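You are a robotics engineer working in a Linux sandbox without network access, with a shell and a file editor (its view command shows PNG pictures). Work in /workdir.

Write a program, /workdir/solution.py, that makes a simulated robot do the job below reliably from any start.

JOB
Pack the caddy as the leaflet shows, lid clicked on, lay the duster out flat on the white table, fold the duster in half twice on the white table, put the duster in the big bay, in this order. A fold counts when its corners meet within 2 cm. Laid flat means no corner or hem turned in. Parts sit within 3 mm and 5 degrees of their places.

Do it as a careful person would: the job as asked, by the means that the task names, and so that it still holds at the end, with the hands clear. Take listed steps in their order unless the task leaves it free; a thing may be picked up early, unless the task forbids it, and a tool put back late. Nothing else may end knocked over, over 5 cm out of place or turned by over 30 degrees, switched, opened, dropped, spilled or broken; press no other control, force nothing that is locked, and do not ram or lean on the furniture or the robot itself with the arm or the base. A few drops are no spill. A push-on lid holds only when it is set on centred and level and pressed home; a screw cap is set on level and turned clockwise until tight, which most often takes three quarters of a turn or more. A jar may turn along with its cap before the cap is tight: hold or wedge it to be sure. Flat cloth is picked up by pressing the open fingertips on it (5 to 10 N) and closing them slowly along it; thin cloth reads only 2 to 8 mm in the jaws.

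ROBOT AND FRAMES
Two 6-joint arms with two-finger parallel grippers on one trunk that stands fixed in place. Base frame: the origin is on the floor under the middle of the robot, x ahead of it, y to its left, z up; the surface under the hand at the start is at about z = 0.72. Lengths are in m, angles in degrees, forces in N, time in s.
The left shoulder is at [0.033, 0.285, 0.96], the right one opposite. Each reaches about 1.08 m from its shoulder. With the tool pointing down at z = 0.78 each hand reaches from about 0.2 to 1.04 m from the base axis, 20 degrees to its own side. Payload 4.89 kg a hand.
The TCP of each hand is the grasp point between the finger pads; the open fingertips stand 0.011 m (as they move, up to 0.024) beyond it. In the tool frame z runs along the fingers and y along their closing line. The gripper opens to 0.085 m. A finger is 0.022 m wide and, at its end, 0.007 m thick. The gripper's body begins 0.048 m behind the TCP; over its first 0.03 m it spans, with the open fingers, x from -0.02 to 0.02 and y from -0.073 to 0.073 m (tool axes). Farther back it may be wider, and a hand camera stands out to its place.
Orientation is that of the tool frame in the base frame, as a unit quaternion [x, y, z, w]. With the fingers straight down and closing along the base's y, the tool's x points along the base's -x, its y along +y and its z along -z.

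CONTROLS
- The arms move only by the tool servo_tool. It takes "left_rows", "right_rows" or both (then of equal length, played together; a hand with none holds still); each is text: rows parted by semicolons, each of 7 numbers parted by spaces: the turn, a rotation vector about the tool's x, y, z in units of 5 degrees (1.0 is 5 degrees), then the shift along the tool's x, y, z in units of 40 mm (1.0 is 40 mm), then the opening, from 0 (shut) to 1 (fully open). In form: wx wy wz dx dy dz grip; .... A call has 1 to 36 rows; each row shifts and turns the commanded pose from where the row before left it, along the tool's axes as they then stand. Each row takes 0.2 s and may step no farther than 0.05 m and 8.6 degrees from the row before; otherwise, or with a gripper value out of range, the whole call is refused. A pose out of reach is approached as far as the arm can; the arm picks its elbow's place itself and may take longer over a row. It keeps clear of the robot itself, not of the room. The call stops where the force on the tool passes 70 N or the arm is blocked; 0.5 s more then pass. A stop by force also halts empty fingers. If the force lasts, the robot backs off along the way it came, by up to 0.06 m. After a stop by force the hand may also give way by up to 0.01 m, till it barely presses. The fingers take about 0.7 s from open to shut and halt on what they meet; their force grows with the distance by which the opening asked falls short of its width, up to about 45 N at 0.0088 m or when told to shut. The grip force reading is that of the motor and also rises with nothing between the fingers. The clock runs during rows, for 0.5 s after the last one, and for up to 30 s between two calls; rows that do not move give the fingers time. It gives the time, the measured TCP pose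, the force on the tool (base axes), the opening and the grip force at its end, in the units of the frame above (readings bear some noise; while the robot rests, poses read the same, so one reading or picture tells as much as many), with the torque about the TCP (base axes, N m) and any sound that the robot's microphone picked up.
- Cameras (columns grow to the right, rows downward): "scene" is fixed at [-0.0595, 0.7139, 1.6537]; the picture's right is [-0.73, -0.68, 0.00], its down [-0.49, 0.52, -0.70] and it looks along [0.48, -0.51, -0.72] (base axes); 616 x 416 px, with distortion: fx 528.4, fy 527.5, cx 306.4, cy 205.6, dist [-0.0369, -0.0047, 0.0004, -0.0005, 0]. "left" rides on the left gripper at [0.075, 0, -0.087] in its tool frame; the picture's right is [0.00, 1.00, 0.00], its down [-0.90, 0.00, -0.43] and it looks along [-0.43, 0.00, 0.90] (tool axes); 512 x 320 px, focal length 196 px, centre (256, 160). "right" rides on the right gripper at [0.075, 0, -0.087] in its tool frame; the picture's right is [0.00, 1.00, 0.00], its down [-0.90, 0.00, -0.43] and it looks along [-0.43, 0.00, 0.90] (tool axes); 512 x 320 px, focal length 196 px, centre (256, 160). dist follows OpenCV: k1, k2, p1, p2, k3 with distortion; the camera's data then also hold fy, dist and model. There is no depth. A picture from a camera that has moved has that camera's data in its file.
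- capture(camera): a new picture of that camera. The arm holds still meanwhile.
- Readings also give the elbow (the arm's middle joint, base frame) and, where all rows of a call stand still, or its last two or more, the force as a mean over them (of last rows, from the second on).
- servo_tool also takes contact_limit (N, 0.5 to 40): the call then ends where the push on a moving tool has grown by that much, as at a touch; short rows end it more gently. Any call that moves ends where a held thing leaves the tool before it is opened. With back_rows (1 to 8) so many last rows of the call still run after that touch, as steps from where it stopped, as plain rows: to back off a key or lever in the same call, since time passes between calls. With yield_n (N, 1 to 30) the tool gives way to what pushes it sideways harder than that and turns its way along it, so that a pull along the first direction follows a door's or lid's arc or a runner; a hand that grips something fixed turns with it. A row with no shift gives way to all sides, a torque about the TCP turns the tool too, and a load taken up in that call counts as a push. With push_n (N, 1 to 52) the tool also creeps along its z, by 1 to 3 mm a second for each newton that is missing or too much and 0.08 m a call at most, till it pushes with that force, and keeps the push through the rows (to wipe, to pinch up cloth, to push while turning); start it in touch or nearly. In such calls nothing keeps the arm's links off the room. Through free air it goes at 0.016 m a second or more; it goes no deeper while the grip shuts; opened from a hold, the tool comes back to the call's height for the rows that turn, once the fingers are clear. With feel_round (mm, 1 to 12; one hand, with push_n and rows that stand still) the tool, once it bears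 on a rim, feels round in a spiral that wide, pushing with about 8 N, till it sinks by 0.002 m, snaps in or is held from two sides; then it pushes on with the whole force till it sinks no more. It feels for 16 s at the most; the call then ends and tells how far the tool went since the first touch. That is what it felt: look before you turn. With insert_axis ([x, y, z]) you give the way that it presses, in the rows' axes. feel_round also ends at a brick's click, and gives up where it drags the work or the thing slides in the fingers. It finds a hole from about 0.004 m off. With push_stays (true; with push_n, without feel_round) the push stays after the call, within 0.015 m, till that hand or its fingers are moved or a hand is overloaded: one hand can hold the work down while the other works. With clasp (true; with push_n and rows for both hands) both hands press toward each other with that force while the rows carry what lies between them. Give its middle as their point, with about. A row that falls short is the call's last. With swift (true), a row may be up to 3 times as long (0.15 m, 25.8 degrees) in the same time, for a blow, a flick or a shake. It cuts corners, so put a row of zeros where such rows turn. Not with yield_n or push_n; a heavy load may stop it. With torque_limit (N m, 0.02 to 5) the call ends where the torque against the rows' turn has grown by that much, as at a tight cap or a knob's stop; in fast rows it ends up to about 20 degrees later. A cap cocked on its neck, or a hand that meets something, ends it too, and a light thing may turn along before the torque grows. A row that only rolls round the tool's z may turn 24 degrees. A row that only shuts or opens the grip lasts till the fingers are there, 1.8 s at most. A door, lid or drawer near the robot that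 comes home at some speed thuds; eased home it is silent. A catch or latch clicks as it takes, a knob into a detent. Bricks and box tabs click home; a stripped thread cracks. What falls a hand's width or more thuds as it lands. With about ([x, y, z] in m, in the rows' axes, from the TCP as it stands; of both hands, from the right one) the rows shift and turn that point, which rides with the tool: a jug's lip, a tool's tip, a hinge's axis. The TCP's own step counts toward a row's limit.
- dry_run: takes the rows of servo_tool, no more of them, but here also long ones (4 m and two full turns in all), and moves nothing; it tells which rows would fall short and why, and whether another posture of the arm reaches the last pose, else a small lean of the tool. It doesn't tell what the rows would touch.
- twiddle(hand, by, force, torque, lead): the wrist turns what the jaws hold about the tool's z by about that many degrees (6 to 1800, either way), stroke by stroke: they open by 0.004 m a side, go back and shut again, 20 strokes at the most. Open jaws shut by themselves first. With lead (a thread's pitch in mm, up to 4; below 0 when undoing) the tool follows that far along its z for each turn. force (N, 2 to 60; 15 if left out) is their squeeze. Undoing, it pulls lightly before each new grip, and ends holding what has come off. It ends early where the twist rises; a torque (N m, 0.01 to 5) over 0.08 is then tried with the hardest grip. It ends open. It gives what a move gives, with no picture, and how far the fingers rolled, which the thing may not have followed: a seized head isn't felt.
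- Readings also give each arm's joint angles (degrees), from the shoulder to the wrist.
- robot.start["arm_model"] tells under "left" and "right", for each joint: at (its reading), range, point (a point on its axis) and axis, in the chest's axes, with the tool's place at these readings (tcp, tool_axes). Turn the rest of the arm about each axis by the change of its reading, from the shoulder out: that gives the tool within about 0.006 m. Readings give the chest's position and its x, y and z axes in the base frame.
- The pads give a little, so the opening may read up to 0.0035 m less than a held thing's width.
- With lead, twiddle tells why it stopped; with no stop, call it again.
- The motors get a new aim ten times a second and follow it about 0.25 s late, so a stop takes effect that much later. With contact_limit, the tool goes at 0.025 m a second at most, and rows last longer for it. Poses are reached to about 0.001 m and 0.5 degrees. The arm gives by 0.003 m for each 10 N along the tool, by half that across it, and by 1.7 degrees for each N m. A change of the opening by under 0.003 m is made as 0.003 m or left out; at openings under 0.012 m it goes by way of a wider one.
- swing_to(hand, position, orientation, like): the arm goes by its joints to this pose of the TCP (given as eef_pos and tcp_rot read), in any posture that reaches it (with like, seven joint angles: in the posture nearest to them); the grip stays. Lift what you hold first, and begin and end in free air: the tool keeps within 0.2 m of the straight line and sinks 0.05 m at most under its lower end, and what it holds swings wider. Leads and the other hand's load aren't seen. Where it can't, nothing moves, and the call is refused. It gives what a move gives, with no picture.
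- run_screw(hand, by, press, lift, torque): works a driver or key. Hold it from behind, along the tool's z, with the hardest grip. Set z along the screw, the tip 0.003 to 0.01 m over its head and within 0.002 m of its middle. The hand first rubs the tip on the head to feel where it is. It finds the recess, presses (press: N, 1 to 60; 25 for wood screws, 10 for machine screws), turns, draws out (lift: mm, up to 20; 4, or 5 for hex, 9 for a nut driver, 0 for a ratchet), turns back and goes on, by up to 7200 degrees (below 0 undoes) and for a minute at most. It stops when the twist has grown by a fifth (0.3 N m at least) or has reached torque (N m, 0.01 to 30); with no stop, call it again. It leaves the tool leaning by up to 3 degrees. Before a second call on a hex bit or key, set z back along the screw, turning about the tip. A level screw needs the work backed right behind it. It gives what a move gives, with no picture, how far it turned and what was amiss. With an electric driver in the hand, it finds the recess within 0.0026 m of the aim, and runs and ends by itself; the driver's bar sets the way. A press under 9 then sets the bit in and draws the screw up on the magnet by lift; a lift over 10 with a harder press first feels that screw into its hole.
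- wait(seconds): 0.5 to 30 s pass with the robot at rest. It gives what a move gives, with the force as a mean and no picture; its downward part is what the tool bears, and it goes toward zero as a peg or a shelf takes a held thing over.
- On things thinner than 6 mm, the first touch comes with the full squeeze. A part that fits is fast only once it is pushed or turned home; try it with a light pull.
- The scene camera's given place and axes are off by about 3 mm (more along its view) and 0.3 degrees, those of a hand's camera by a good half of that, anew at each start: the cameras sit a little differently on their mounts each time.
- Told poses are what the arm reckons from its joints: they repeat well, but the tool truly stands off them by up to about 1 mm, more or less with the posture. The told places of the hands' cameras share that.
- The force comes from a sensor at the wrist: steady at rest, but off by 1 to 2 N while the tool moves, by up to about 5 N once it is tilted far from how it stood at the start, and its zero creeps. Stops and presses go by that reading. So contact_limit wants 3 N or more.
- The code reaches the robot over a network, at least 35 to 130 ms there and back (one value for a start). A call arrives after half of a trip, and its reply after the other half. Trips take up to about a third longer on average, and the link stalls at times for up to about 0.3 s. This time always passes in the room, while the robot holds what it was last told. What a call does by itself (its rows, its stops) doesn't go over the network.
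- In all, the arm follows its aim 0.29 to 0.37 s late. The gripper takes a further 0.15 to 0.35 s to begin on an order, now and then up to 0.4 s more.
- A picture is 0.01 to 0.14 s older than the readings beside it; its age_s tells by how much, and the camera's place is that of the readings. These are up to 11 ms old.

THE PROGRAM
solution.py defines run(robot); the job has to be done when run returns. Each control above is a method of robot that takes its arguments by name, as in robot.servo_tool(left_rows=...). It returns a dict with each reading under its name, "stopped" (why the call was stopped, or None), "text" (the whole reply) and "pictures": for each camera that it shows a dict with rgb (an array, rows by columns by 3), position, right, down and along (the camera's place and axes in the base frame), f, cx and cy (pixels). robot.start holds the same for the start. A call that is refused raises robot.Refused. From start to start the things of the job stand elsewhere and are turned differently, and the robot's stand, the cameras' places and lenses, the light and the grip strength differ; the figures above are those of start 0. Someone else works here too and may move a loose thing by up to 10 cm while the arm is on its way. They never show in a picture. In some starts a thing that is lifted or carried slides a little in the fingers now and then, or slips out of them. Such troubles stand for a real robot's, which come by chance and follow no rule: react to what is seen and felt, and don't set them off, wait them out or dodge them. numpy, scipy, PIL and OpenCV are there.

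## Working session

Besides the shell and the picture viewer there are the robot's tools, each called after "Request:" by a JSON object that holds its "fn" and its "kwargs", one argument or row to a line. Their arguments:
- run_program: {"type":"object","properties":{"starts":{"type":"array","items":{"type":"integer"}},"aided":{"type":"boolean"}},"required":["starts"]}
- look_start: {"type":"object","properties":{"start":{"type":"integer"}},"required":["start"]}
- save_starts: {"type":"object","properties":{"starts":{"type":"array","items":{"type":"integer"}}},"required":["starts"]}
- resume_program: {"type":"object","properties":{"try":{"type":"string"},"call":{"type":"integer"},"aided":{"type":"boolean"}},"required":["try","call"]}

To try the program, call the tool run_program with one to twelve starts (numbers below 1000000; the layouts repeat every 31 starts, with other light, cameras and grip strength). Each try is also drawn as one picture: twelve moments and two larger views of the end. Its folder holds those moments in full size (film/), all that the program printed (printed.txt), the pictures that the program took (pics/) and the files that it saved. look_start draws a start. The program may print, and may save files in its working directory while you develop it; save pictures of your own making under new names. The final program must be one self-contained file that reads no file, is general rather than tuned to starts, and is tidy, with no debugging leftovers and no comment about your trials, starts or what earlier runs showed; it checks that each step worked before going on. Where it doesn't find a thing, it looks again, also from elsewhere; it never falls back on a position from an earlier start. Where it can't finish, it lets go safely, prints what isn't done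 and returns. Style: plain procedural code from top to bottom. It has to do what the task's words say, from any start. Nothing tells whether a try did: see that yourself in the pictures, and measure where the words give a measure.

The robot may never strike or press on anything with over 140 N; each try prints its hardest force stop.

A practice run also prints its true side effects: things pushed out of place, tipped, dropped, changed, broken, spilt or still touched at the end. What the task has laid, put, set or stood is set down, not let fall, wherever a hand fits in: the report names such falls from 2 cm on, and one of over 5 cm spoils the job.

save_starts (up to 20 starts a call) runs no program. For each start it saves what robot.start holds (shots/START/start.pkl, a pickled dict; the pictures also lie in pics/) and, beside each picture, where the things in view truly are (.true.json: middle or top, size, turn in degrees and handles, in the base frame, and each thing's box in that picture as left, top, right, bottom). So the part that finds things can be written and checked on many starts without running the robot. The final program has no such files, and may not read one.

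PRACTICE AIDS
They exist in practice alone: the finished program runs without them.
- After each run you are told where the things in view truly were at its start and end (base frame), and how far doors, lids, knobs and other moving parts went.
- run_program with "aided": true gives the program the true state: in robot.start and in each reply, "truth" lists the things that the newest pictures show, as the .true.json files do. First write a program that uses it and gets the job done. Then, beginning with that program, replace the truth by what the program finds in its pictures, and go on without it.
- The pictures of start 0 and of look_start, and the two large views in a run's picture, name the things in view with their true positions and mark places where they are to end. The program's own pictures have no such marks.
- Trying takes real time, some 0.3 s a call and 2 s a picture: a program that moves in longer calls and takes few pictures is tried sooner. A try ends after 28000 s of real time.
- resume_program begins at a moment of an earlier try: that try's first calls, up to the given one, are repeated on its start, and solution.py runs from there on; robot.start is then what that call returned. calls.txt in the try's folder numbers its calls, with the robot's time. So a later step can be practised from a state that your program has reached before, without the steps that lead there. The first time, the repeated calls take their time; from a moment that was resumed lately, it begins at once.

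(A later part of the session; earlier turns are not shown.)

```bash
cd /workdir; cat dev/lab.py dev/x4.py dev/x13.py dev/x14.py dev/wrap.py dev/build.py dev/ed.py; cat dev/sm dev/fl dev/fb; grep -n "def " dev/f_old.py
```

```text
import os
ROUNDS = 11; STROKE_PUSH = 8; STROKE_BACK = 0.028; STROKE_STEP = -0.002; FOLD_SHORT = -0.013; BAY_BITE = 0.055; FOLD_OUT = 0.005; TOP_FIRST = 0; PINCH_PUSH = 12; SHARE = 0.35
def K():
    return np.array(TRUTH['duster']['own_corners'])
def meet(tag, say=True):
    k = K()
    text = '%s %s z%s %s %s' % (tag, sorted(round(length(k[i] - k[j]) * 1000) for i in range(4) for j in range(i)), np.round(k[:, 2] * 1000 - 720).astype(int).tolist(), TRUTH['duster']['lies_open'], TRUTH['duster']['top_z'])
    log('MEET', text)
    if say: print(text)
def lab_begin(robot, caddy, holder, spot):
    begin(robot)
    now['opening'] = {h: FULL_OPEN for h in HANDS}
    for h in HANDS: now['yaw'][h] = where(h)[3]
    now['spot'] = now['duster'] = np.array(spot); now['heap'] = None; now['held'] = []; now['open sides'] = []
    now['packed'] = list(PARTS); note_caddy(np.array(caddy)); now['feet'] = {n: PARTS[n]['rest'] for n in PARTS}; now['places']['holder'] = np.array(holder)
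    grid = make_grid(np.array(caddy[:2]) + [-0.195, -0.86], np.array(caddy[:2]) + [0.41, -0.2], 0.005); now['clear'] = (grid, np.ones(grid['shape'], bool))
def pop():
    lines = open('/workdir/dev/queue.txt').read().strip().split('\n')
    open('/workdir/dev/queue.txt', 'w').write('\n'.join(lines[1:]) + '\n')
    print(lines[0]); log('PARAMS', lines[0])
    V = eval('dict(%s)' % lines[0]); globals().update({k: v for k, v in V.items() if k.isupper()})
    return V
def log_fold(lay, layers):
    k = K(); out = []
    for hand, t in list(lay['targets'].items())[:3 - layers]:
        q = k[np.argsort(np.linalg.norm(k[:, :2] - t, axis=1))[:2 * layers]]; q = q[np.argsort(q[:, 2])]
        side = unit(spun(lay['offsets'][hand], lay['spin'])); d = q[layers:] - q[:layers].mean(0)
        out += [[round(1000 * x) for x in (e[:2] @ lay['way'], e[:2] @ side, e[2])] for e in d]
    log('FOLDERR', layers, out)
def run(robot):
    global ROUNDS, TOP_FIRST
    begin(robot)
    seed = int(robot.start['pictures']['scene']['rgb'].astype(int).sum()); rng = np.random.default_rng(seed)
    ROUNDS = 9; TOP_FIRST = int(rng.integers(2))
    log('PARAMS', 'top', TOP_FIRST)
    pack_caddy(robot)
    find_work_spot(robot)
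    try: lay_out_flat(robot)
    except Trouble as t: log('TROUBLE', t)
    sheet = measure_sheet(robot); meet('flat', False)
    if sheet['area'] < 0.09: return
    sheet = fold_in_half(robot, sheet, 1); meet('fold1', False)
    sheet = fold_in_half(robot, sheet, 2); meet('fold2', False)
    put_in_bay(robot, sheet); meet('bay')
def run(robot):
    V = pop()
    far = TRUTH['white table']['top'][0] > 0.7
    lab_begin(robot, *(([0.658, 0.259, 0.0], [0.754, 0.103, -15.0], [0.6713, -0.1453]) if far else ([0.41, 0.209, 0.0], [0.522, 0.043, 0.0], [0.4709, -0.1977])))
    sheet = measure_sheet(robot); meet('start')
    if sheet['sides'].min() > 0.25:
        sheet = fold_in_half(robot, sheet, 1); meet('fold1')
    else:
        now['open sides'] = [unit(K()[:, :2].mean(0) - sheet['middle'])]
    sheet = fold_in_half(robot, sheet, 2); meet('fold2')
    if V.get('bay', 1): put_in_bay(robot, sheet); meet('bay')
def run(robot):
    V = pop()
    lab_begin(robot, [0.41, 0.209, 0.0], [0.522, 0.043, 0.0], [0.43, -0.15])
    sheet = fit_sheet(look_at_duster(robot, 90.0))
    now['open sides'] = [toward(45), toward(135)]
    put_in_bay(robot, sheet); meet('bay')


# ---- development only
import pickle, traceback, time as _time
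_log = open('log.txt', 'w')
_views = []
TRUTH = {}
TN = {'tin': 'little wax tin', 'lid': 'red wax lid', 'cork': 'cork block', 'brush': 'wax brush', 'stick': 'dark filler stick', 'caddy': 'polishing caddy', 'holder': 'brush holder'}
def log(*a):
    print(*[np.round(x, 4).tolist() if isinstance(x, np.ndarray) else (round(x, 4) if isinstance(x, float) else x) for x in a], file=_log, flush=True)
def print_(*a):
    log('PRINT', *a); print(*a)
def log_lay(lay):
    _views[-1]['lay'] = lay
    log('LAY', len(_views) - 1, np.array(lay.get('note', 0), float), 'cost', lay['cost'], 'way', lay['way'], 'spin', lay['spin'], *lay['poses'].values())
def true_skew(sheet):
    if 'duster' not in TRUTH: return 0.0
    K = np.array(TRUTH['duster']['own_corners'])[:, :2]
    K = K[[np.argmin(np.linalg.norm(K - c, axis=1)) for c in sheet['corners']]]
    return np.array([length(K[0] - K[2]), length(K[1] - K[3])])
class Logged:
    def __init__(self, robot):
        self.robot = robot; self.start = robot.start; self.Refused = robot.Refused; self.n = 0
        for t in robot.start.get('truth', []): TRUTH[t['name']] = t
    def __getattr__(self, name):
        def call(**kw):
            r = getattr(self.robot, name)(**kw)
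            self.n += 1
            for t in r.get('truth', []): TRUTH[t['name']] = t
            who = '<'.join(f.name for f in traceback.extract_stack()[-2:-7:-1] if f.name not in ('play', 'move', 'go', 'run', '<module>', '_run', 'snap'))
            if name == 'dry_run':
                log('#%d' % self.n, 'dry', r['text'].replace('\n', ' | ')[:260])
            elif name == 'capture':
                d = [t for t in r.get('truth', []) if t['name'] == 'duster']
                log('#%d' % self.n, 'capture', len(_views), kw['camera'], who, *([d[0]['own_corners'], d[0]['lies_open'], d[0]['top_z']] if d else []))
            else:
                s = ''
                for h in HANDS:
                    if h + '_rows' in kw or (name != 'servo_tool' and h + '_eef_pos' in r):
                        if h + '_eef_pos' not in r: continue
                        p = pose_from_axes(np.array(r[h + '_eef_pos']), Rotation.from_quat(r[h + '_tcp_rot']).as_matrix(), 0)
                        s += ' %s%d[%.4f %.4f %.4f|%.1f %.1f %.1f] F%s w%.4f' % (h[0].upper(), kw.get(h + '_rows', '').count(';') + 1, *p, r[h + '_force'], r[h + '_grip_width'])
                        if 'press' in who or 'pinch' in who or 'smooth' in who: s += ' T%s' % r[h + '_torque']
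                if 'duster' in TRUTH and not any(f.name == 'pack_caddy' for f in traceback.extract_stack()) and 'overhead' not in who: s += '\n   K ' + str(np.round(np.array(TRUTH['duster']['own_corners']) * 1000).astype(int).tolist())
                extra = [l for l in r['text'].split('\n') if not l.startswith(('clock', 'left_', 'right_', 'chest', 'left joints', 'right joints'))]
                log('#%d' % self.n, r.get('clock'), who, {k: v for k, v in kw.items() if not k.endswith('_rows')} or '', s, *extra)
            return r
        return call
_snap = snap
def snap(robot, hand):
    v = _snap(robot, hand)
    _views.append({**{k: x for k, x in v.items() if k not in ('colour', 'free', 'rgb')}, 'png': cv2.imencode('.png', v['rgb'])[1], 'truth': dict(TRUTH), 'call': robot.n,
                   'who': [f.name for f in traceback.extract_stack()[-2:-7:-1]]})
    return v
_run = run
def run(robot):
    try:
        _run(Logged(robot))
    except Exception:
        log(traceback.format_exc()); print(traceback.format_exc().splitlines()[-1][:200])
    finally:
        pickle.dump(_views, open('views.pkl', 'wb'))
import sys,glob
parts=[a for a in sys.argv[1:] if a!='final']
src=sorted(glob.glob('/workdir/src/*.py'))
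s=''.join(open(f).read() for f in src)
if 'final' in sys.argv:
    s=''.join(l for l in s.splitlines(True) if not l.rstrip().endswith('# dev'))
else:
    s+=''.join('\n\n'+open(f).read() for f in parts)+open('/workdir/dev/wrap.py').read()
open('/workdir/solution.py','w').write(s)
compile(s,'solution.py','exec')
def sub(f,a,b):
    s=open(f).read(); assert s.count(a)==1,(f,a,s.count(a)); open(f,'w').write(s.replace(a,b))
def cut(f,a,b,new=''):
    s=open(f).read(); i=s.index(a); j=s.index(b,i) if b else len(s); open(f,'w').write(s[:i]+new+s[j:])
A='src/a_motion.py'; B='src/b_pictures.py'; C='src/c_things.py'; D='src/d_packing.py'; E='src/e_duster_look.py'; F='src/f_duster.py'
#!/bin/bash
# sm run [starts] : short summary of the cloth part
r=$1; shift
for d in runs/${r}_start*; do s=${d##*start}; if [ $# -gt 0 ] && [[ " $* " != *" $s "* ]]; then continue; fi
python3 - $d <<'P'
import sys,re
d=sys.argv[1]; L=open(d+'/log.txt').read().split('\n'); o=[]; fold=False
for l in L:
    w=l.split()
    if not w: continue
    if w[0]=='PARAMS': o.append(' '.join(w[1:])+' |')
    elif w[0]=='SHEET':
        a=[eval(x) for x in re.findall(r'\[[^\]]*\]',l)]; ar=float(w[1])
        o.append('%d'%(ar*100)+('(s%d c%d h%d)'%(max(abs(x-.33) for x in a[0])*1000,max(a[1])*1000,max(a[2])*1000) if ar>.9 else ''))
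    elif w[0]=='TROUBLE': o.append('!'+' '.join(w[2:5]))
    elif w[0]=='FOLDERR': o.append(''.join(w[2:]))
    elif w[0]=='BEHIND': o.append('b%.1f'%float(w[2]))
    elif w[0]=='LAY' and not fold: o.append('>' if l.count('[')>3 else '.')
    elif w[0]=='MEET':
        fold=True; a=eval(re.search(r'\[[^\]]*\]',l).group()); o.append('\n    %s %s'%(w[1],a[:2] if w[1]=='fold1' else a[-1] if w[1]!='flat' else w[-2]))
    elif w[0]=='PINCH' and (fold or float(w[-1])<0.0013): o.append('%s%.1f'%(w[1][0],float(w[-1])*1000))
print(d.split('start')[1],' '.join(o).replace('\n    ',' || '))
P
done
#!/usr/bin/env python3
# fl run... : corners through a lab run, in the frame of the two hands (across the fold line, along it, z)
import sys,re,glob,numpy as np
for r in sys.argv[1:]:
    L=open(glob.glob('/workdir/runs/%03d_*/log.txt'%int(r))[0]).read().split('\n'); P={}; last=None; print(r,L[0])
    for k,l in enumerate(L):
        if not l.startswith('#'): continue
        for h,v,w in re.findall(r' ([LR])\d+\[([^|]*)\|[^\]]*\] F\[[^\]]*\] w(\S+)',l): P[h]=np.array([float(x) for x in v.split()])*1000; P[h+'w']=float(w)*1000
        m=re.search(r'\[\[0\..*?\]\]',l) if 'capture' in l else re.search(r'\[\[.*?\]\]',L[k+1]) if L[k+1].startswith('   K') else None
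        if not m or 'L' not in P or 'R' not in P: continue
        K=np.array(eval(m.group()),float); K=K*1000 if K.max()<5 else K
        m=(P['L']+P['R'])/2; a=(P['L']-P['R'])[:2]; a/=np.linalg.norm(a); b=np.array([a[1],-a[0]])
        out=' '.join('(%4d %4d %3d)'%((q[:2]-m[:2])@b,(q[:2]-m[:2])@a,q[2]-720) for q in K)
        if out!=last: print('  %-12s w%4.1f %4.1f z%3d'%(l.split()[2].split('<')[0][:12],P['Lw'],P['Rw'],m[2]-744),out)
        last=out
#!/usr/bin/env python3
# fb run... : short log of a lab run with the corners
import sys,re,glob
for r in sys.argv[1:]:
    L=open(glob.glob('/workdir/runs/%03d_*/log.txt'%int(r))[0]).read().split('\n'); last=None; print(r,L[0])
    for k,l in enumerate(L):
        if l.startswith(('SHARE','PINCH','MEET','TARGET')): print('  ',l[:110])
        if l.startswith('#') and L[k+1].startswith('   K'):
            K=re.search(r'\[\[.*?\]\]',L[k+1]).group()
            P=re.findall(r' ([LR])\d+\[([^|]*)\|[^\]]*\] F(\[[^\]]*\]) w(\S+)',l)
            if K!=last: print('  %-10s'%l.split()[2].split('<')[0][:10],K.replace(',',''),*['%s %s %s w%.1f'%(h,' '.join('%.0f'%(float(x)*1000) for x in v.split()),f.replace(',',''),float(w)*1000) for h,v,f,w in P[:1]])
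            last=K
8:def run_up(grip):
13:def lay_poses(lay, middle, z, share=1.0, placing=False):
25:def landing_of(lay):
36:def span_of(lay):
40:def with_span(lay, span):
44:def lay_stations(lay):
53:def has_room(p, grip):
57:def hands_apart(lay):
66:def plan_lay(grips, lead, way, goal, hang, **details):
98:def routes_of(stations):
102:def approach(poses):
109:def arms_can(robot, lay):
125:def first_possible(robot, lays):
130:def press(robot, hand, p, gap, push):
136:def pinch(robot, hand, p, grip):
147:def scoop_in_turn(robot, lay):
169:def pinch_together(robot, lay):
186:def reach_for(robot, lay):
191:def carry_out(robot, lay, stretch=False):
213:def smooth(robot, hand, out, stroke):
222:def smooth_out(robot, lay):
229:def slip_off(robot, lay):
236:def drop_everything(robot):
251:def overhead(robot, spot, height=0.5, yaw=0.0):
258:def find_work_spot(robot):
278:def shows_whole(view, outline):
283:def look_at_duster(robot, yaw=0.0):
298:def corner_doubt(corner):
303:def edge_grip(outline, near, out, gap):
310:def hem_ends(outline, corner, way):
321:def opening_lays(outline):
348:def dragging_lays(outline):
361:def is_flat(sheet, leeway=1.0):
366:def skew_of(sheet):
372:def square_up(robot, sheet):
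394:def lay_out_flat(robot):
431:def measure_sheet(robot):
440:def folding_lays(sheet, ways, gap):
457:def fold_in_half(robot, sheet, ways, gap, least):
480:def put_in_bay(robot, sheet):
```

```bash
cd /workdir; cat src/d_packing.py
```

```text
# ---------------------------------------------------------------- finding the way among the things

PACKER = "left"


def gripper_balls(p, gap):
    """The hand as balls: their middles in the base frame and their radii."""
    half, tip = gap / 2, tip_length(gap)
    balls = [(x, side * (half + 0.004), z, 0.004) for x in (-0.007, 0.0, 0.007) for side in (-1, 1) for z in (tip - 0.004, tip - 0.018)]
    balls += [(0.0, side * y, z, radius) for side in (-1, 1) for y, z, radius in
              ((half + 0.011, tip - 0.036, 0.013), (half / 2 + 0.034, -0.04, 0.016), (0.053, -0.066, 0.02), (0.018, -0.066, 0.02))]
    balls += [(0.0, 0.0, -0.11, 0.042)] + [(0.08, y, -0.1, 0.02) for y in (-0.02, 0.02)]
    balls = np.array(balls)
    return p[:3] + balls[:, :3] @ axes(p).T, balls[:, 3]


def clearance(middles, radii, beside):
    """The least gap between the balls and the known things, other than those named."""
    things = []
    for name, place in now["places"].items():
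        if name == "caddy":
            things += [(place, CADDY_SIZE, PLATE_Z, False),
                       (np.append(in_base(place, BAY_MIDDLE), place[2]), (0.23, CADDY_SIZE[1]), WALL_Z, False)] * (name not in beside)
        elif name == "holder":
            things.append((place, HOLDER_SIZE, HOLDER_Z, False))
        elif name not in beside:
            part = PARTS[name]
            things.append((place, part["size"], now["feet"][name] + part["height"], part["round"]))
    least = 1.0
    for place, size, top, rounded in things:
        local = spun(middles[:, :2] - place[:2], -place[2])
        aside = np.linalg.norm(local, axis=1) - size[0] / 2 if rounded else np.linalg.norm(np.maximum(np.abs(local) - np.array(size) / 2, 0), axis=1)
        least = min(least, (np.hypot(np.maximum(aside, 0), np.maximum(middles[:, 2] - top, 0)) - radii).min())
    if now.get("heap") is not None:
        aside = np.linalg.norm(middles[:, None, :2] - now["heap"], axis=2).min(1)
        least = min(least, (np.hypot(aside, np.maximum(middles[:, 2] - 0.745, 0)) - radii).min() + 0.006)
    return least


def way_round(a, b):
    """The level stations from pose a to pose b that keep the hand away from the leaflet behind the caddy."""
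    caddy = now["places"]["caddy"]
    local = [spun(p[:2] - caddy[:2], -caddy[2]) for p in (a, b)]
    if max(local[0][0], local[1][0]) < 0.1 or max(local[0][1], local[1][1]) < -0.2:
        return [a, b]
    corner = in_base(caddy, [0.05, min(local[0][1], local[1][1])])
    return [a, np.concatenate([corner, (a[2:] + b[2:]) / 2]), b]


def travel(robot, p, **options):
    """Bring the empty packing hand to a pose, over the top of everything on the table."""
    here = where(PACKER)
    z = max(0.86, here[2], p[2])
    stations = way_round(at_height(here, z), at_height(p, z)) if length(here[:2] - p[:2]) > 0.03 else []
    go(robot, {PACKER: [leaned_to_reach(PACKER, station) for station in stations] + [p]}, rest=1, **options)


def look_over(robot, spot, height=0.45):
    p = viewpoint(PACKER, np.array(spot, float), height)
    here = where(PACKER)
    go(robot, {PACKER: [leaned_to_reach(PACKER, at_height(here, max(here[2], min(p[2], 1.05)))), p],
               "right": [at_height(where("right"), max(1.0, where("right")[2])), rest_pose("right")]}, rest=1, opening=FULL_OPEN)
    return snap(robot, PACKER)


# ---------------------------------------------------------------- looking for things

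def find_caddy(robot):
    """Find the caddy from high above, and give the views that were taken."""
    views = []
    for spot in ((0.44, 0.12), (0.68, 0.08), (0.6, 0.35), (0.6, -0.15)):
        views.append(look_over(robot, spot))
        place = find_thing(views, "caddy", (0.25, -0.3), (1.0, 0.7), (4, 2)) if len(views) > 1 else None
        if place is not None:
            now["places"]["caddy"] = place
            return views
    raise Trouble("the caddy is not to be seen")


def find_parts(robot, names, views=()):
    """Find loose things from high above, looking from more places while any is missing."""
    caddy, views, missing = now["places"]["caddy"], list(views), list(names)
    if len(views) < 2 or caddy[0] > 0.6:
        views.append(look_over(robot, caddy[:2] + [0.12, -0.24]))
    for spot in ((-0.08, -0.24), (0.2, -0.3), (0.0, -0.45), (0.0, 0.0), None):
        for name in list(missing):
            place = find_thing(views, name, caddy[:2] + [-0.2, -0.6], caddy[:2] + [0.38, -0.11], (3, 2))
            if place is not None:
                missing.remove(name)
                note_place(views, name, place)
        if not missing:
            outline = duster_outline(views, caddy[:2] + [0.0, -0.46])
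            now["heap"] = None if outline is None else outline[::10]
            return
        if spot:
            views = views[-1:] + [look_over(robot, caddy[:2] + spot, 0.4)]
    raise Trouble("the %s is not to be seen" % missing[0])


def note_place(views, name, place):
    if name == "holder":
        fill_holder(views, place)
    else:
        now["places"][name], now["feet"][name] = place, TABLE_Z


def caddy_views(views, held=()):
    hiding = [standing_solid(name, 0.003) for name in now["packed"]] + list(held)
    return [covered(view, hiding) for view in views]


def learn_camera(robot):
    """See the pockets from three sides, which tells how the hand's camera really sits on its mount."""
    for _ in range(3):
        caddy = now["places"]["caddy"]
        views = []
        for yaw in (-80, 0, 100):
            travel(robot, leaned_to_reach(PACKER, pose(in_base(caddy, [-0.1, -0.01]), 0.82, yaw)))
            views.append(snap(robot, PACKER))
        fit = fit_outlines(caddy_views(views), caddy, outline_model("caddy"), (10, 5, 2, 2), ["mount"])
        log("MOUNT", fit["mount"], fit["match"], fit["place"])  # dev
        if fit["match"] > 0.8:
            now["places"]["caddy"], now["mount"][PACKER] = fit["place"], now["mount"][PACKER] + fit["mount"]
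            return
        find_caddy(robot)
    raise Trouble("the caddy's pockets do not show clearly")


# ---------------------------------------------------------------- taking a part

def hold_of(p, xy, foot):
    """A hand's pose as it would be if the part that it grips stood at the origin and the hand headed along x."""
    return pose(spun(p[:2] - xy, -p[3]), p[2] - foot, 0.0, spun(p[4:], -p[3]))


def holding_at(hold, place, z):
    """The hand's pose that puts the foot of the held part at a place."""
    return pose(in_base(place, hold[:2]), z + hold[2], place[2], spun(hold[4:], place[2]))


def held_foot(hold, p):
    return np.append(p[:2] - spun(hold[:2], p[3]), p[3]), p[2] - hold[2]


def seated_pose(name, hold):
    """The hand's pose that seats a part. The stick goes in with the jaws across the row of pockets."""
    return holding_at(hold, seat_of(name) + [0, 0, -90 if name == "stick" else 0], PARTS[name]["rest"])


def plan_grasp(name):
    """The pose and opening for taking a part, clear of its neighbours and with the least lean, and what it will read.

    A cork that is only in reach by its ends is taken so, to be brought nearer."""
    part, place, foot = PARTS[name], now["places"][name], now["feet"][name]
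    options = []
    for yaw in np.arange(-110, 151, 10) if part["round"] else wrap(place[2], 90) + np.arange(-90, 181, 90):
        by_ends = name == "cork" and abs(wrap(yaw - place[2], 180)) > 45
        thick = part["size"][0 if by_ends else 1]
        for p in level_poses(PACKER, place[:2], foot + part["grip"], yaw, thick, most=40):
            if by_ends or reachable(PACKER, seated_pose(name, hold_of(p, place[:2], foot))):
                for spare in (0.024, 0.012):
                    room = min(clearance(*gripper_balls(raised(p, up), thick + spare), [name]) for up in (0.0, 0.015))
                    cost = abs(yaw - 20) / 200 + length(p[4:]) / 25 + max(0.0, 0.008 - room) / 0.003 + (0.024 - spare) * 40
                    options.append((cost + 2 * by_ends, p, thick + spare, thick))
                break
    if not options:
        raise Trouble("the %s is out of reach" % name)
    return min(options, key=lambda option: option[0])[1:]


def hover_over(name, p):
    return leaned_to_reach(PACKER, at_height(p, max(p[2] + 0.03, now["feet"][name] + PARTS[name]["height"] + 0.042)))


def look_closely(robot, name):
    """Hover over a part till it is seen right under the hand. Gives the plan to take it, or None."""
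    slim = name in ("brush", "stick")
    for _ in range(4):
        p = plan_grasp(name)[0]
        over, views = hover_over(name, p), []
        for yaw in (math.copysign(65, 40 - p[3]), 0)[not slim:]:
            travel(robot, leaned_to_reach(PACKER, over + [0, 0, 0, yaw, 0, 0]), opening=FULL_OPEN)
            views.append(snap(robot, PACKER))
        sought = "holder" if name in now["in holder"] else name
        if sought in TOPS:
            known = now["places"][sought]
            fit = fit_outlines(views[-1:], known, outline_model(sought), (9, 4, 2))
            place = fit["place"] if fit["match"] > 0.85 else find_thing(views[-1:], sought, known[:2] - 0.14, known[:2] + 0.14, (7, 3, 2))
            if place is None:
                find_parts(robot, [sought])
                continue
            note_place(views, sought, place)
        if slim:
            fit = fit_outlines(views, now["places"][name], outline_model(name, now["feet"][name]), (5, 2, 2))
            log("SLIM", name, fit["place"] - now["places"][name], fit["match"])  # dev
            if fit["match"] < 0.55:
                continue
            now["places"][name] = fit["place"] if sought == name else np.append(fit["place"][:2], now["places"][name][2])
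        grasp = plan_grasp(name)
        if length(grasp[0][:2] - over[:2]) < 0.012:
            if ("colours", name) not in now:
                learn_colours(views, name)
            return grasp
    return None


def holds():
    return abs(width(PACKER) - now["thick"]) < 0.004


def grip_at(robot, p, over, gap, thick, doubt=0.004):
    """Go from a pose over a part down onto it and shut the jaws. Tells whether they hold it; if not, they come back."""
    now["thick"] = thick
    go(robot, {PACKER: over}, opening=gap, rest=1)
    if not move(robot, {PACKER: p}, contact_limit=5, rest=1) or miss(PACKER, p) < 0.005:
        set_jaws(robot, [PACKER], max(0.0, thick - 0.012), 3)
        move(robot, {PACKER: where(PACKER)}, opening=0.0)
        now["felt"] = width(PACKER)
        if abs(width(PACKER) - thick) < doubt:
            now["thick"] = width(PACKER) if doubt > 0.004 else thick
            return True
    set_jaws(robot, [PACKER], gap)
    move(robot, {PACKER: np.atleast_2d(over)[::-1]})
    return False


def take(robot, name):
    """Grip a part that stands on the table or in the holder. Gives the hold, or None."""
    for _ in range(3):
        grasp = look_closely(robot, name)
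        if grasp is None:
            break
        p, gap, thick = grasp
        top = now["feet"][name] + PARTS[name]["height"]
        if grip_at(robot, p, [hover_over(name, p), at_height(p, max(p[2], top + 0.03))], gap, thick):
            grip, place = where(PACKER), now["places"][name]
            across = toward(grip[3] + 90)
            return hold_of(grip, place[:2] + across * ((grip[:2] - place[:2]) @ across + now["jaws off"]), now["feet"][name])
    return None


# ---------------------------------------------------------------- putting a part in

def carry(robot, name, load, goal):
    """Carry a load, given as points in the tool's axes, to a pose, as low as the things on the way allow.

    Tells whether it is still held."""
    here = where(PACKER)
    stations = way_round(here, at_height(goal, here[2]))
    route = np.vstack([np.linspace(a, b, 20) for a, b in zip(stations, stations[1:])])
    for p in route:
        while p[2] < 0.9:
            points = p[:3] + load @ axes(p).T
            if min(clearance(*gripper_balls(p, now["thick"]), [name]), clearance(points, 0.0, [name]), points[:, 2].min() - TABLE_Z) > 0.01:
                break
            p[2] += 0.003
    route[:, 2] = np.maximum.accumulate(ndimage.maximum_filter1d(route[:, 2], 5))
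    stopped = move(robot, {PACKER: route[0]}, speed=0.08) or move(robot, {PACKER: [*route, goal]}, speed=0.15, rest=1)
    if stopped and holds():
        move(robot, {PACKER: [at_height(where(PACKER), route[-1, 2]), route[-1], goal]}, speed=0.1, rest=1)
    if holds() and miss(PACKER, goal) > 0.008:
        raise Trouble("the %s could not be carried to its place" % name)
    return holds()


def load_of(name, hold):
    return (part_solid(name, 0.0)[::5 if PARTS[name]["round"] else 1] - hold[:3]) @ axes(hold)


def note_caddy(place):
    now["places"]["caddy"] = place
    now["places"].update({name: seat_of(name) for name in now["packed"]})


def refit_caddy(view, hiding):
    """Correct the caddy's place from a close view. Tells whether it showed there."""
    fit = refit(caddy_views([view], hiding), now["places"]["caddy"], outline_model("caddy"))
    log("CADDY", fit["place"] - now["places"]["caddy"], fit["match"])  # dev
    shows = fit["match"] > (0.5 if length(fit["place"][:2] - now["places"]["caddy"][:2]) < 0.003 else 0.75)
    if shows:
        note_caddy(fit["place"])
    return shows


def aim(robot, name, hold):
    """Hold the part over its seat and see the two together. Gives the hold as it is seen, or None if the part is no longer held.

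    A part that has slid far in the jaws is set down."""
    for _ in range(4):
        over = raised(seated_pose(name, hold), 0.024 if name == "lid" else 0.036)
        if not carry(robot, name, load_of(name, hold), over):
            return None
        view = snap(robot, PACKER)
        place, foot = held_foot(hold, view["pose"])
        if name in ("tin", "lid"):
            fit = refit([view], place, outline_model(name, foot), ["rise"])
            off = spun(fit["place"][:2] - place[:2], -place[2])
            log("HELD", name, off, fit["rise"], fit["match"])  # dev
            if fit["match"] > 0.7:
                hold = hold - [*off, fit["rise"], 0, 0, 0]
                if length(off) > 0.005 or fit["rise"] < -0.007:
                    set_down(robot, name, load_of(name, hold), turned_about(hold, (0, 40)))
                    return None
                now["jaws off"] = np.clip(now["jaws off"] + off[1], -0.002, 0.002)
        if refit_caddy(view, [in_base(place, part_solid(name, foot, 0.004))]):
            return hold
        if move(robot, {PACKER: leaned_to_reach(PACKER, raised(over, 0.1))}, rest=1):
            return None
        spot = now["places"]["caddy"][:2]
        place, foot = held_foot(hold, where(PACKER))
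        view = covered(snap(robot, PACKER), [in_base(place, part_solid(name, foot, 0.004))])
        place = find_thing([view], "caddy", spot - 0.14, spot + 0.14, (8, 4, 2))
        if place is not None:
            note_caddy(place)
    raise Trouble("the caddy does not show clearly")


def lower_in(robot, name, seated):
    """Lower the held part into its seat, feeling round if it meets the rim. Tells whether it got past the rim."""
    rim = 0.006 if name == "lid" else PLATE_Z - FLOOR_Z
    move(robot, {PACKER: [at_height(seated, where(PACKER)[2] - 0.006), raised(seated, -0.003)]}, contact_limit=5)
    for radius, enough in ((2, 0.003), (4, rim - 0.0035)):
        log("DEPTH", name, where(PACKER)[:3] - seated[:3])  # dev
        if where(PACKER)[2] - seated[2] > enough and holds():
            down = (axes(where(PACKER)).T @ [0.0, 0.0, -1.0]).tolist()
            play(robot, {PACKER: [(where(PACKER), 0.0)] * 2}, push_n=12, feel_round=radius, insert_axis=down)
    return where(PACKER)[2] - seated[2] < rim - 0.002 and holds()


def release(robot, rise):
    """Open the jaws a little and draw them up off the part."""
    set_jaws(robot, [PACKER], now["thick"] + 0.009)
    move(robot, {PACKER: leaned_to_reach(PACKER, raised(where(PACKER), rise))}, speed=0.12)
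    set_jaws(robot, [PACKER], FULL_OPEN)


def set_down(robot, name, load, grips):
    """Stand the load on a clear spot of the table, the hand turned as one of these poses. Gives the spot, or None."""
    options = []
    for grip in grips:
        points = load @ axes(grip).T
        for spot in in_base(now["places"]["caddy"], grid_places(make_grid((-0.12, -0.33), (0.17, -0.16), 0.025)).reshape(-1, 2)):
            p = np.concatenate([spot - points.mean(0)[:2], [TABLE_Z - points[:, 2].min()], grip[3:]])
            if reachable(PACKER, p) and reachable(PACKER, raised(p, 0.03)):
                room = min(0.06, clearance(with_height([spot], TABLE_Z), 0.0, [name]) - 0.02, 3 * clearance(*gripper_balls(p, now["thick"] + 0.01), [name]))
                options.append((0.05 * abs(length(spot - now["shoulder"][PACKER][:2]) - 0.6) + abs(grip[3]) / 20000 - room, p, spot))
    if not options:
        raise Trouble("there is no room to set the %s down" % name)
    _, p, spot = min(options, key=lambda option: option[0])
    if not carry(robot, name, load, raised(p, 0.018)):
        return None
    move(robot, {PACKER: raised(p, -0.012)}, contact_limit=4)
    release(robot, PARTS[name]["height"] + 0.02)
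    return spot


def turned_about(p, yaws):
    return [pose(p, p[2], yaw, spun(p[4:], yaw - p[3])) for yaw in yaws]


# ---------------------------------------------------------------- when a part has got away

def look_for(robot, name):
    """Find how a part lies that is not where it should be, beginning under the hand."""
    spot = tips(PACKER)[:2]
    caddy = now["places"]["caddy"]
    for reach, z, yaws in ((0.1, 0.86, (-60, 25, 110)), (0.3, 1.08, (-60, 25, 110)), (0.1, 0.86, (-90, 0, 90)), (0.4, 1.08, (-90, 0, 90))):
        stand = spot if z < 1 else in_base(caddy, [-0.05, -0.14])
        views = []
        for yaw in yaws:
            travel(robot, leaned_to_reach(PACKER, pose(np.minimum(stand, [caddy[0] + 0.05, 9]) if stand[1] > caddy[1] - 0.18 else stand, z, yaw)), opening=FULL_OPEN)
            views.append(snap(robot, PACKER))
        lie = find_lie(views, name, stand, reach)
        if lie is not None and z < 1 and length(lie[:2] - spot) < 0.07:
            refit_caddy(views[1], [lying(np.vstack(pieces_of(name)) * 1.2, lie)])
            return lie
        spot = spot if lie is None else lie[:2]
    raise Trouble("the %s got away and is not to be seen" % name)


def own_axes(name, lie):
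    """A part's axes as it lies, turned over if it is the same either way up, and its tilt.

    The cork is nearly square in section: it counts as being on its side only if the jaws last found it so."""
    frame = turn(lie[3:])
    if name == "cork" and (abs(frame[2, 1]) > abs(frame[2, 2])) != (0.026 < now["felt"] < 0.0315):
        frame = frame @ turn([90, 0, 0])
    if name in ("cork", "stick") and frame[2, 2] < 0:
        frame = frame * [1, -1, -1]
    return frame, math.degrees(math.acos(np.clip(frame[2, 2], -1, 1)))


def bring_to_table(robot, name, lie):
    """Grip a part however it lies and set it on the table, tipped upright if the hand has room to lean."""
    frame, tilt = own_axes(name, lie)
    corners = lying(np.vstack(pieces_of(name)), lie)
    tipping = 0.0 if tilt < 35 else min(tilt, 112.0 if name == "lid" else 90.0)
    if tipping and tilt < 150:
        headings = heading(frame[:, 2]) + np.array([0, 180])
    else:
        headings = np.arange(0, 360, 20) if PARTS[name]["round"] else heading(frame[:, 0]) + np.arange(0, 360, 90)
    options = []
    for yaw in wrap(headings - 20) + 20:
        way = toward(yaw) * (-1 if tilt >= 150 or toward(yaw) @ frame[:2, 2] > 0 else 1)
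        thick = np.ptp(corners[:, :2] @ toward(yaw + 90))
        for lean, tipped in ((0.55 * tipping, tipping), (0.0, 0.0), (15.0, 0.0), (-15.0, 0.0), (30.0, 0.0), (-30.0, 0.0)):
            spot = lie[:2] + way * min(0.008, PARTS[name]["height"] / 2 - 0.008) * tipped / 90
            for depth in (0.012, 0.002):
                p = tips_pose(spot, max(corners[:, 2].min() + 0.002, lie[2] - depth), yaw, way * lean, thick)
                gap = min(FULL_OPEN, thick + 0.018)
                balls = gripper_balls(p, gap)
                if reachable(PACKER, p) and (balls[0][:, 2] - balls[1])[-2:].min() > TABLE_Z + 0.025:
                    cost = max(0.0, 0.004 - clearance(*balls, [name])) / 0.001 + 2 * (tipped < tipping) + abs(lean) / 200 + abs(yaw) / 400 - 30 * depth
                    options.append((cost, p, gap, thick, p - [0, 0, 0, 0, *(way * tipped)]))
    if not options:
        raise Trouble("the %s lies out of reach" % name)
    _, p, gap, thick, tipped = min(options, key=lambda option: option[0])
    log("BRING", name, tilt, _, p, thick, tipped[4:])  # dev
    travel(robot, leaned_to_reach(PACKER, raised(p, 0.09)), opening=gap)
    if grip_at(robot, p, raised(p, corners[:, 2].max() - lie[2] + 0.025), gap, thick, 0.009):
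        p = where(PACKER)
        if not move(robot, {PACKER: raised(p, 0.004 + 0.035 * (miss(PACKER, tipped) > 0.02))}, speed=0.08):
            set_down(robot, name, (corners - p[:3]) @ axes(p), turned_about(tipped, (-45, 0, 45, 90, 135)))


def recover(robot, name):
    """Find a part that got away and stand it on the table again. Tells whether it turned out to sit in its seat."""
    part = PARTS[name]
    now["in holder"].discard(name)
    for _ in range(6):
        set_jaws(robot, [PACKER], min(FULL_OPEN, width(PACKER) + 0.01))
        move(robot, {PACKER: leaned_to_reach(PACKER, at_height(where(PACKER), max(0.86, where(PACKER)[2])))}, speed=0.12)
        lie = look_for(robot, name)
        frame, tilt = own_axes(name, lie)
        foot = lie[2] - part["height"] / 2
        now["places"][name], now["feet"][name] = np.append(lie[:2], wrap(heading(frame[:, 0]), 180)), TABLE_Z
        if tilt < 12 and length(lie[:2] - seat_of(name)[:2]) < 0.004 and foot < part["rest"] + 0.004:
            return True
        if tilt < 25 and foot < TABLE_Z + 0.008 and clearance(with_height([lie], TABLE_Z), 0.0, list(PARTS)) > part["size"][1] / 2:
            return False
        bring_to_table(robot, name, lie)
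    raise Trouble("the %s could not be stood up again" % name)


# ---------------------------------------------------------------- packing

def sits_right(robot, name):
    """Look at a part that was just let go in its seat: the cork by its colour, the others by their outlines."""
    view, rest = snap(robot, PACKER), PARTS[name]["rest"]
    refit_caddy(view, [in_base(seat_of(name), part_solid(name, rest, 0.004))])
    if name == "cork":
        views = with_likeness([view], name)
        scores = [lie_score(views, pieces_of(name), upright_lie(name, seat_of(name) + [*aside, 0.0], rest))[0]
                  for aside in [(0.0, 0.0)] + [toward(way) * 0.009 for way in range(0, 360, 45)]]
        log("SITS", name, np.array(scores).round())  # dev
        return scores[0] > 0 and np.argmax(scores) == 0
    fit = fit_outlines([view], seat_of(name), outline_model(name, rest), (5, 2))
    log("SITS", name, fit["place"] - seat_of(name), fit["match"])  # dev
    return fit["match"] > 0.4 and length(fit["place"][:2] - seat_of(name)[:2]) < 0.0035


def press_lid(robot):
    """Press the lid home with the shut fingertips. Tells whether it clicked."""
    top = PARTS["lid"]["rest"] + PARTS["lid"]["height"]
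    p = level_pose(PACKER, seat_of("lid")[:2], top + 0.003, 0.0, 0.0)
    go(robot, {PACKER: raised(p, 0.015)}, opening=0.0, rest=2)
    for push in (28, 40):
        go(robot, {PACKER: p}, speed=0.08)
        play(robot, {PACKER: [(p, 0.0)] * 10}, push_n=push)
        move(robot, {PACKER: raised(p, 0.015)}, speed=0.08)
        if now["clicks"]:
            return True
    return False


def put_in(robot, name):
    """One try to take a part and seat it. Tells whether it now sits in its seat."""
    hold = take(robot, name)
    if hold is None:
        if ("colours", name) not in now or name in now["in holder"]:
            raise Trouble("the %s could not be gripped" % name)
        return recover(robot, name)
    now["in holder"].discard(name)
    now["clicks"] = 0
    by_ends = now["thick"] > PARTS[name]["size"][1]
    for _ in range(0 if by_ends else 2):
        hold = aim(robot, name, hold)
        if hold is None:
            return recover(robot, name)
        if lower_in(robot, name, seated_pose(name, hold)):
            release(robot, PARTS[name]["height"] - PARTS[name]["grip"] + 0.025)
            return sits_right(robot, name) or recover(robot, name)
        if not holds():
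            return recover(robot, name)
    set_down(robot, name, load_of(name, hold), turned_about(hold, (-50, 130) if by_ends else (0, 40)))
    return recover(robot, name)


def pack(robot, name):
    for _ in range(6):
        if put_in(robot, name):
            now["places"][name], now["feet"][name] = seat_of(name), PARTS[name]["rest"]
            if name != "lid" or press_lid(robot):
                now["packed"].append(name)
                return
            bring_to_table(robot, name, look_for(robot, name))
            recover(robot, name)
    raise Trouble("the %s would not go into its place" % name)


def pack_caddy(robot):
    views = find_caddy(robot)
    find_parts(robot, ("holder", "cork", "tin", "lid"), views)
    learn_camera(robot)
    for name in PARTS:
        pack(robot, name)
```

```bash
cd /workdir; grep -h TARGET runs/04[127]_*/log.txt | cut -c1-200; for s in 202 213; do grep -n "^#.*find_work_spot" runs/047_start$s/log.txt | head -1 | cut -c1-60; grep "^#" runs/047_start$s/log.txt | grep -v capture | tail -1 | cut -c1-40; done; sed -n 425,480p dev/f_old.py; sed -n 165,235p dev/f_old.py
```

```text
TARGET left [0.4325, -0.0363] [0.0114, -0.0076] [[-0.0029, -0.0023], [-0.0008, -0.0044]]
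TARGET right [0.3153, -0.1553] [0.0088, -0.0093] [[-0.0015, -0.1627], [-0.0037, -0.1648]]
TARGET left [0.78, -0.1242] [0.0168, 0.003] [[0.002, -0.0005], [0.002, 0.0023]]
TARGET right [0.6632, -0.2466] [0.0134, -0.0068] [[-0.0025, -0.1685], [-0.0025, -0.1714]]
TARGET left [0.4354, -0.0072] [-0.0041, 0.0161] [[-0.0008, -0.0519], [-0.1321, -0.0205]]
TARGET right [0.714, 0.0111] [-0.0005, 0.0025] [[-0.0048, 0.0065], [-0.1435, -0.0308]]
TARGET left [0.6795, 0.0036] [-0.0454, -0.0209] [[-0.0019, -0.0039], [0.0326, -0.0249]]
TARGET right [0.6762, -0.1364] [-0.0237, 0.0036] [[0.0149, -0.1139], [-0.0197, -0.1349]]
TARGET left [0.5805, -0.0485] [-0.0024, -0.0036] [[0.0033, 0.0037], [-0.1111, -0.0103]]
TARGET right [0.8996, -0.0723] [-0.0051, -0.0108] [[-0.0128, -0.002], [-0.1046, -0.0152]]
TARGET left [0.5765, -0.0427] [0.0036, -0.0032] [[0.0015, -0.0023], [-0.0054, -0.0064]]
TARGET right [0.5832, -0.2104] [0.0073, -0.0026] [[-0.0017, -0.1614], [0.0053, -0.1655]]
TARGET left [0.653, 0.0144] [0.0123, 0.0187] [[-0.0033, -0.0519], [-0.1368, -0.0359]]
TARGET right [0.9361, 0.0097] [0.0144, 0.0035] [[-0.0048, 0.0017], [-0.1184, -0.0365]]
TARGET left [0.4913, -0.0235] [0.0126, 0.0009] [[-0.0012, 0.0153], [-0.1162, -0.0091]]
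TARGET right [0.8089, -0.0403] [-0.001, -0.0005] [[-0.0035, 0.0023], [-0.1151, -0.0075]]
TARGET left [0.4834, -0.0261] [0.0038, -0.003] [[0.0012, -0.002], [-0.0301, -0.0199]]
TARGET right [0.475, -0.19] [0.0067, -0.004] [[-0.0271, -0.1443], [0.0042, -0.1621]]
128:#92 169.7 overhead<find_work_spot   L15[0.4495 0.4506 1.
#386 693.4 look_over<put_in_bay   L15[0.
130:#94 172.2 overhead<find_work_spot   L15[0.4497 0.4494 1.
#529 932.7 look_over<put_in_bay   L15[0.
            drop_everything(robot)
    raise Trouble("the duster would not lie flat")


# ---------------------------------------------------------------- folding

def measure_sheet(robot):
    """The sheet as seen from two opposite sides, which cancels the error in how the camera sits."""
    first, second = [fit_sheet(look_at_duster(robot, yaw)) for yaw in (-90.0, 90.0)]
    order = min((np.roll(np.arange(4), k) for k in range(4)), key=lambda order: length(first["corners"] - second["corners"][order]))
    sheet = dict(first, corners=(first["corners"] + second["corners"][order]) / 2, sides=(first["sides"] + second["sides"][order]) / 2)
    log("SHEET2", sheet["area"] / DUSTER_SIDE ** 2, sheet["sides"], sheet["corner gaps"], sheet["hem gaps"], second["middle"] - first["middle"], sheet["corners"])  # dev
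    return sheet


def folding_lays(sheet, ways, gap):
    """Lays that take the middle line across the sheet's length, so that its two halves hang together."""
    middles = (sheet["corners"] + np.roll(sheet["corners"], -1, axis=0)) / 2
    lays = []
    for i in np.flatnonzero(sheet["sides"] > sheet["sides"].max() - 0.05):
        line = unit(middles[i] - middles[i - 2])
        ends = {"left": middles[i] - line * FOLD_INSET, "right": middles[i - 2] + line * (FOLD_INSET + 0.004)}
        grips = {hand: {"at": at, "out": leftward(line), "gap": gap, "scoop": False} for hand, at in ends.items()}
        for preference, way in enumerate(ways):
            for lead in (leftward(line), -leftward(line)):
                lay = plan_lay(grips, lead, toward(way), now["spot"] + toward(way) * 0.06, DUSTER_SIDE / 2 - gap / 2,
                               tip=FOLD_TIP, flap=0.0, stroke=0.0, slack=0.004, run=0.26)
                if lay:
                    lays.append(dict(lay, cost=lay["cost"] + preference / 2, note=(way,)))
    return lays


def fold_in_half(robot, sheet, ways, gap, least):
    for _ in range(3):
        lay = first_possible(robot, folding_lays(sheet, ways, gap))
        if lay is None:
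            raise Trouble("the duster's middle line is out of reach")
        log_lay(lay)  # dev
        reach_for(robot, lay)
        pinch_together(robot, lay)
        if all(least < width(hand) < 0.0055 for hand in HANDS):
            carry_out(robot, lay)
            slip_off(robot, lay)
            now["spine"] = lay["way"]
            return measure_sheet(robot)
        log("TROUBLE", "fold pinch no good")  # dev
        for hand in HANDS:
            smooth(robot, hand, np.zeros(2), gap + 0.006)
        move(robot, {hand: leaned_to_reach(hand, raised(where(hand), 0.04)) for hand in HANDS})
        sheet = measure_sheet(robot)
    raise Trouble("the duster could not be pinched for folding")


# ---------------------------------------------------------------- into the bay

def put_in_bay(robot, sheet):
    middle = np.mean(list(places.values()), axis=0)
    return dict(lay, middle=middle, offsets={hand: place - middle for hand, place in places.items()})


def pinch_together(robot, lay):
    """Press both hands' open fingertips on the cloth and close them at once, so that it is drawn in evenly."""
    gap, paths = lay["grips"]["left"]["gap"], {}
    for hand, p in lay["poses"].items():
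        press(robot, hand, p, gap, FOLD_PUSH)
    count = round(gap / 0.0032)
    for hand in HANDS:
        p, paths[hand] = where(hand), []
        for row in range(1, count + 4):
            asked, reached = [gap * np.clip(1 - late / count, 0, 1) for late in (row, row - 1.5)]
            back = axes(p)[:, 2] * (tip_length(gap) - tip_length(reached))
            paths[hand].append((raised(p + [*back, 0, 0, 0], 0.0012 * max(0, row - count)), asked))
    play(robot, paths)
    move(robot, {hand: raised(where(hand), 0.003) for hand in HANDS}, opening=0.0, rest=1)
    for hand in HANDS: log("PINCH", hand, gap, FOLD_PUSH, width(hand)); snap(robot, hand)  # dev


def reach_for(robot, lay):
    now["opening"].update({hand: grip["gap"] for hand, grip in lay["grips"].items()})
    go(robot, routes_of(approach(lay["poses"])))


def carry_out(robot, lay, stretch=False):
    """Lift the pinched cloth and lay it on the table, still held. With `stretch` the hands first part till it is taut."""
    lay = with_span(lay, max(0.0, span_of(lay) - lay.get("slack", SLACK)))
    up, down = lay_stations(lay)
    go(robot, routes_of(up), speed=0.18)
    now["duster"] = now["spot"]
    if stretch:
        middle = (tips("left") + tips("right")) / 2
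        move(robot, lay_poses(with_span(lay, 0.41), middle[:2], middle[2]), speed=0.012, contact_limit=3)
        log("SPAN", span_of(lay), length((tips("left") - tips("right"))[:2]))  # dev
        stretched = lay_stations(with_span(lay, length((tips("left") - tips("right"))[:2]) - 0.012))
        if all(p is not None for station in stretched[1] for p in station.values()):
            up, down = stretched
    go(robot, up[-1], rest=3)
    if min(width(hand) for hand in lay["grips"]) < 0.0005 or any(p is None for station in down for p in station.values()):
        raise Trouble("the duster slipped")
    go(robot, routes_of(down[:2]), speed=0.14)
    if len(down) > 3: go(robot, routes_of(down[2:4]), speed=0.04); down = down[2:]  # dev
    go(robot, routes_of(down[2:]), speed=0.04, rest=1)
    for hand in lay["grips"]: snap(robot, hand)  # dev


def smooth(robot, hand, out, stroke):
    """Press the shut fingertips down and open them: the inner one pins the cloth and the outer one strokes it outward."""
    p = where(hand)
    path = [(p, 0.0)] * 3
    for gap in np.linspace(0.0, stroke, 9)[1:]:
        path.append((p + np.append(np.append(out * gap / 2, 0.0) + axes(p)[:, 2] * (tip_length(0.0) - tip_length(gap)), [0, 0, 0]), gap))
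    play(robot, {hand: path + path[-1:]}, push_n=SPREAD_PUSH)


def smooth_out(robot, lay):
    """Let go of a lay by smoothing out the pleats that the pinches made."""
    for hand, grip in lay["grips"].items():
        smooth(robot, hand, spun(grip["out"], lay["spin"]), lay["stroke"])
    move(robot, {hand: leaned_to_reach(hand, raised(where(hand), 0.04)) for hand in lay["grips"]})


def slip_off(robot, lay):
    """Open the jaws a little and draw them off a fold, forward and up."""
    set_jaws(robot, lay["grips"], 0.02)
    move(robot, {hand: [raised(shifted(where(hand), lay["way"] * ahead), up) for ahead, up in ((0.016, 0.012), (0.025, 0.07))]
                 for hand in lay["grips"]}, speed=0.08)
```

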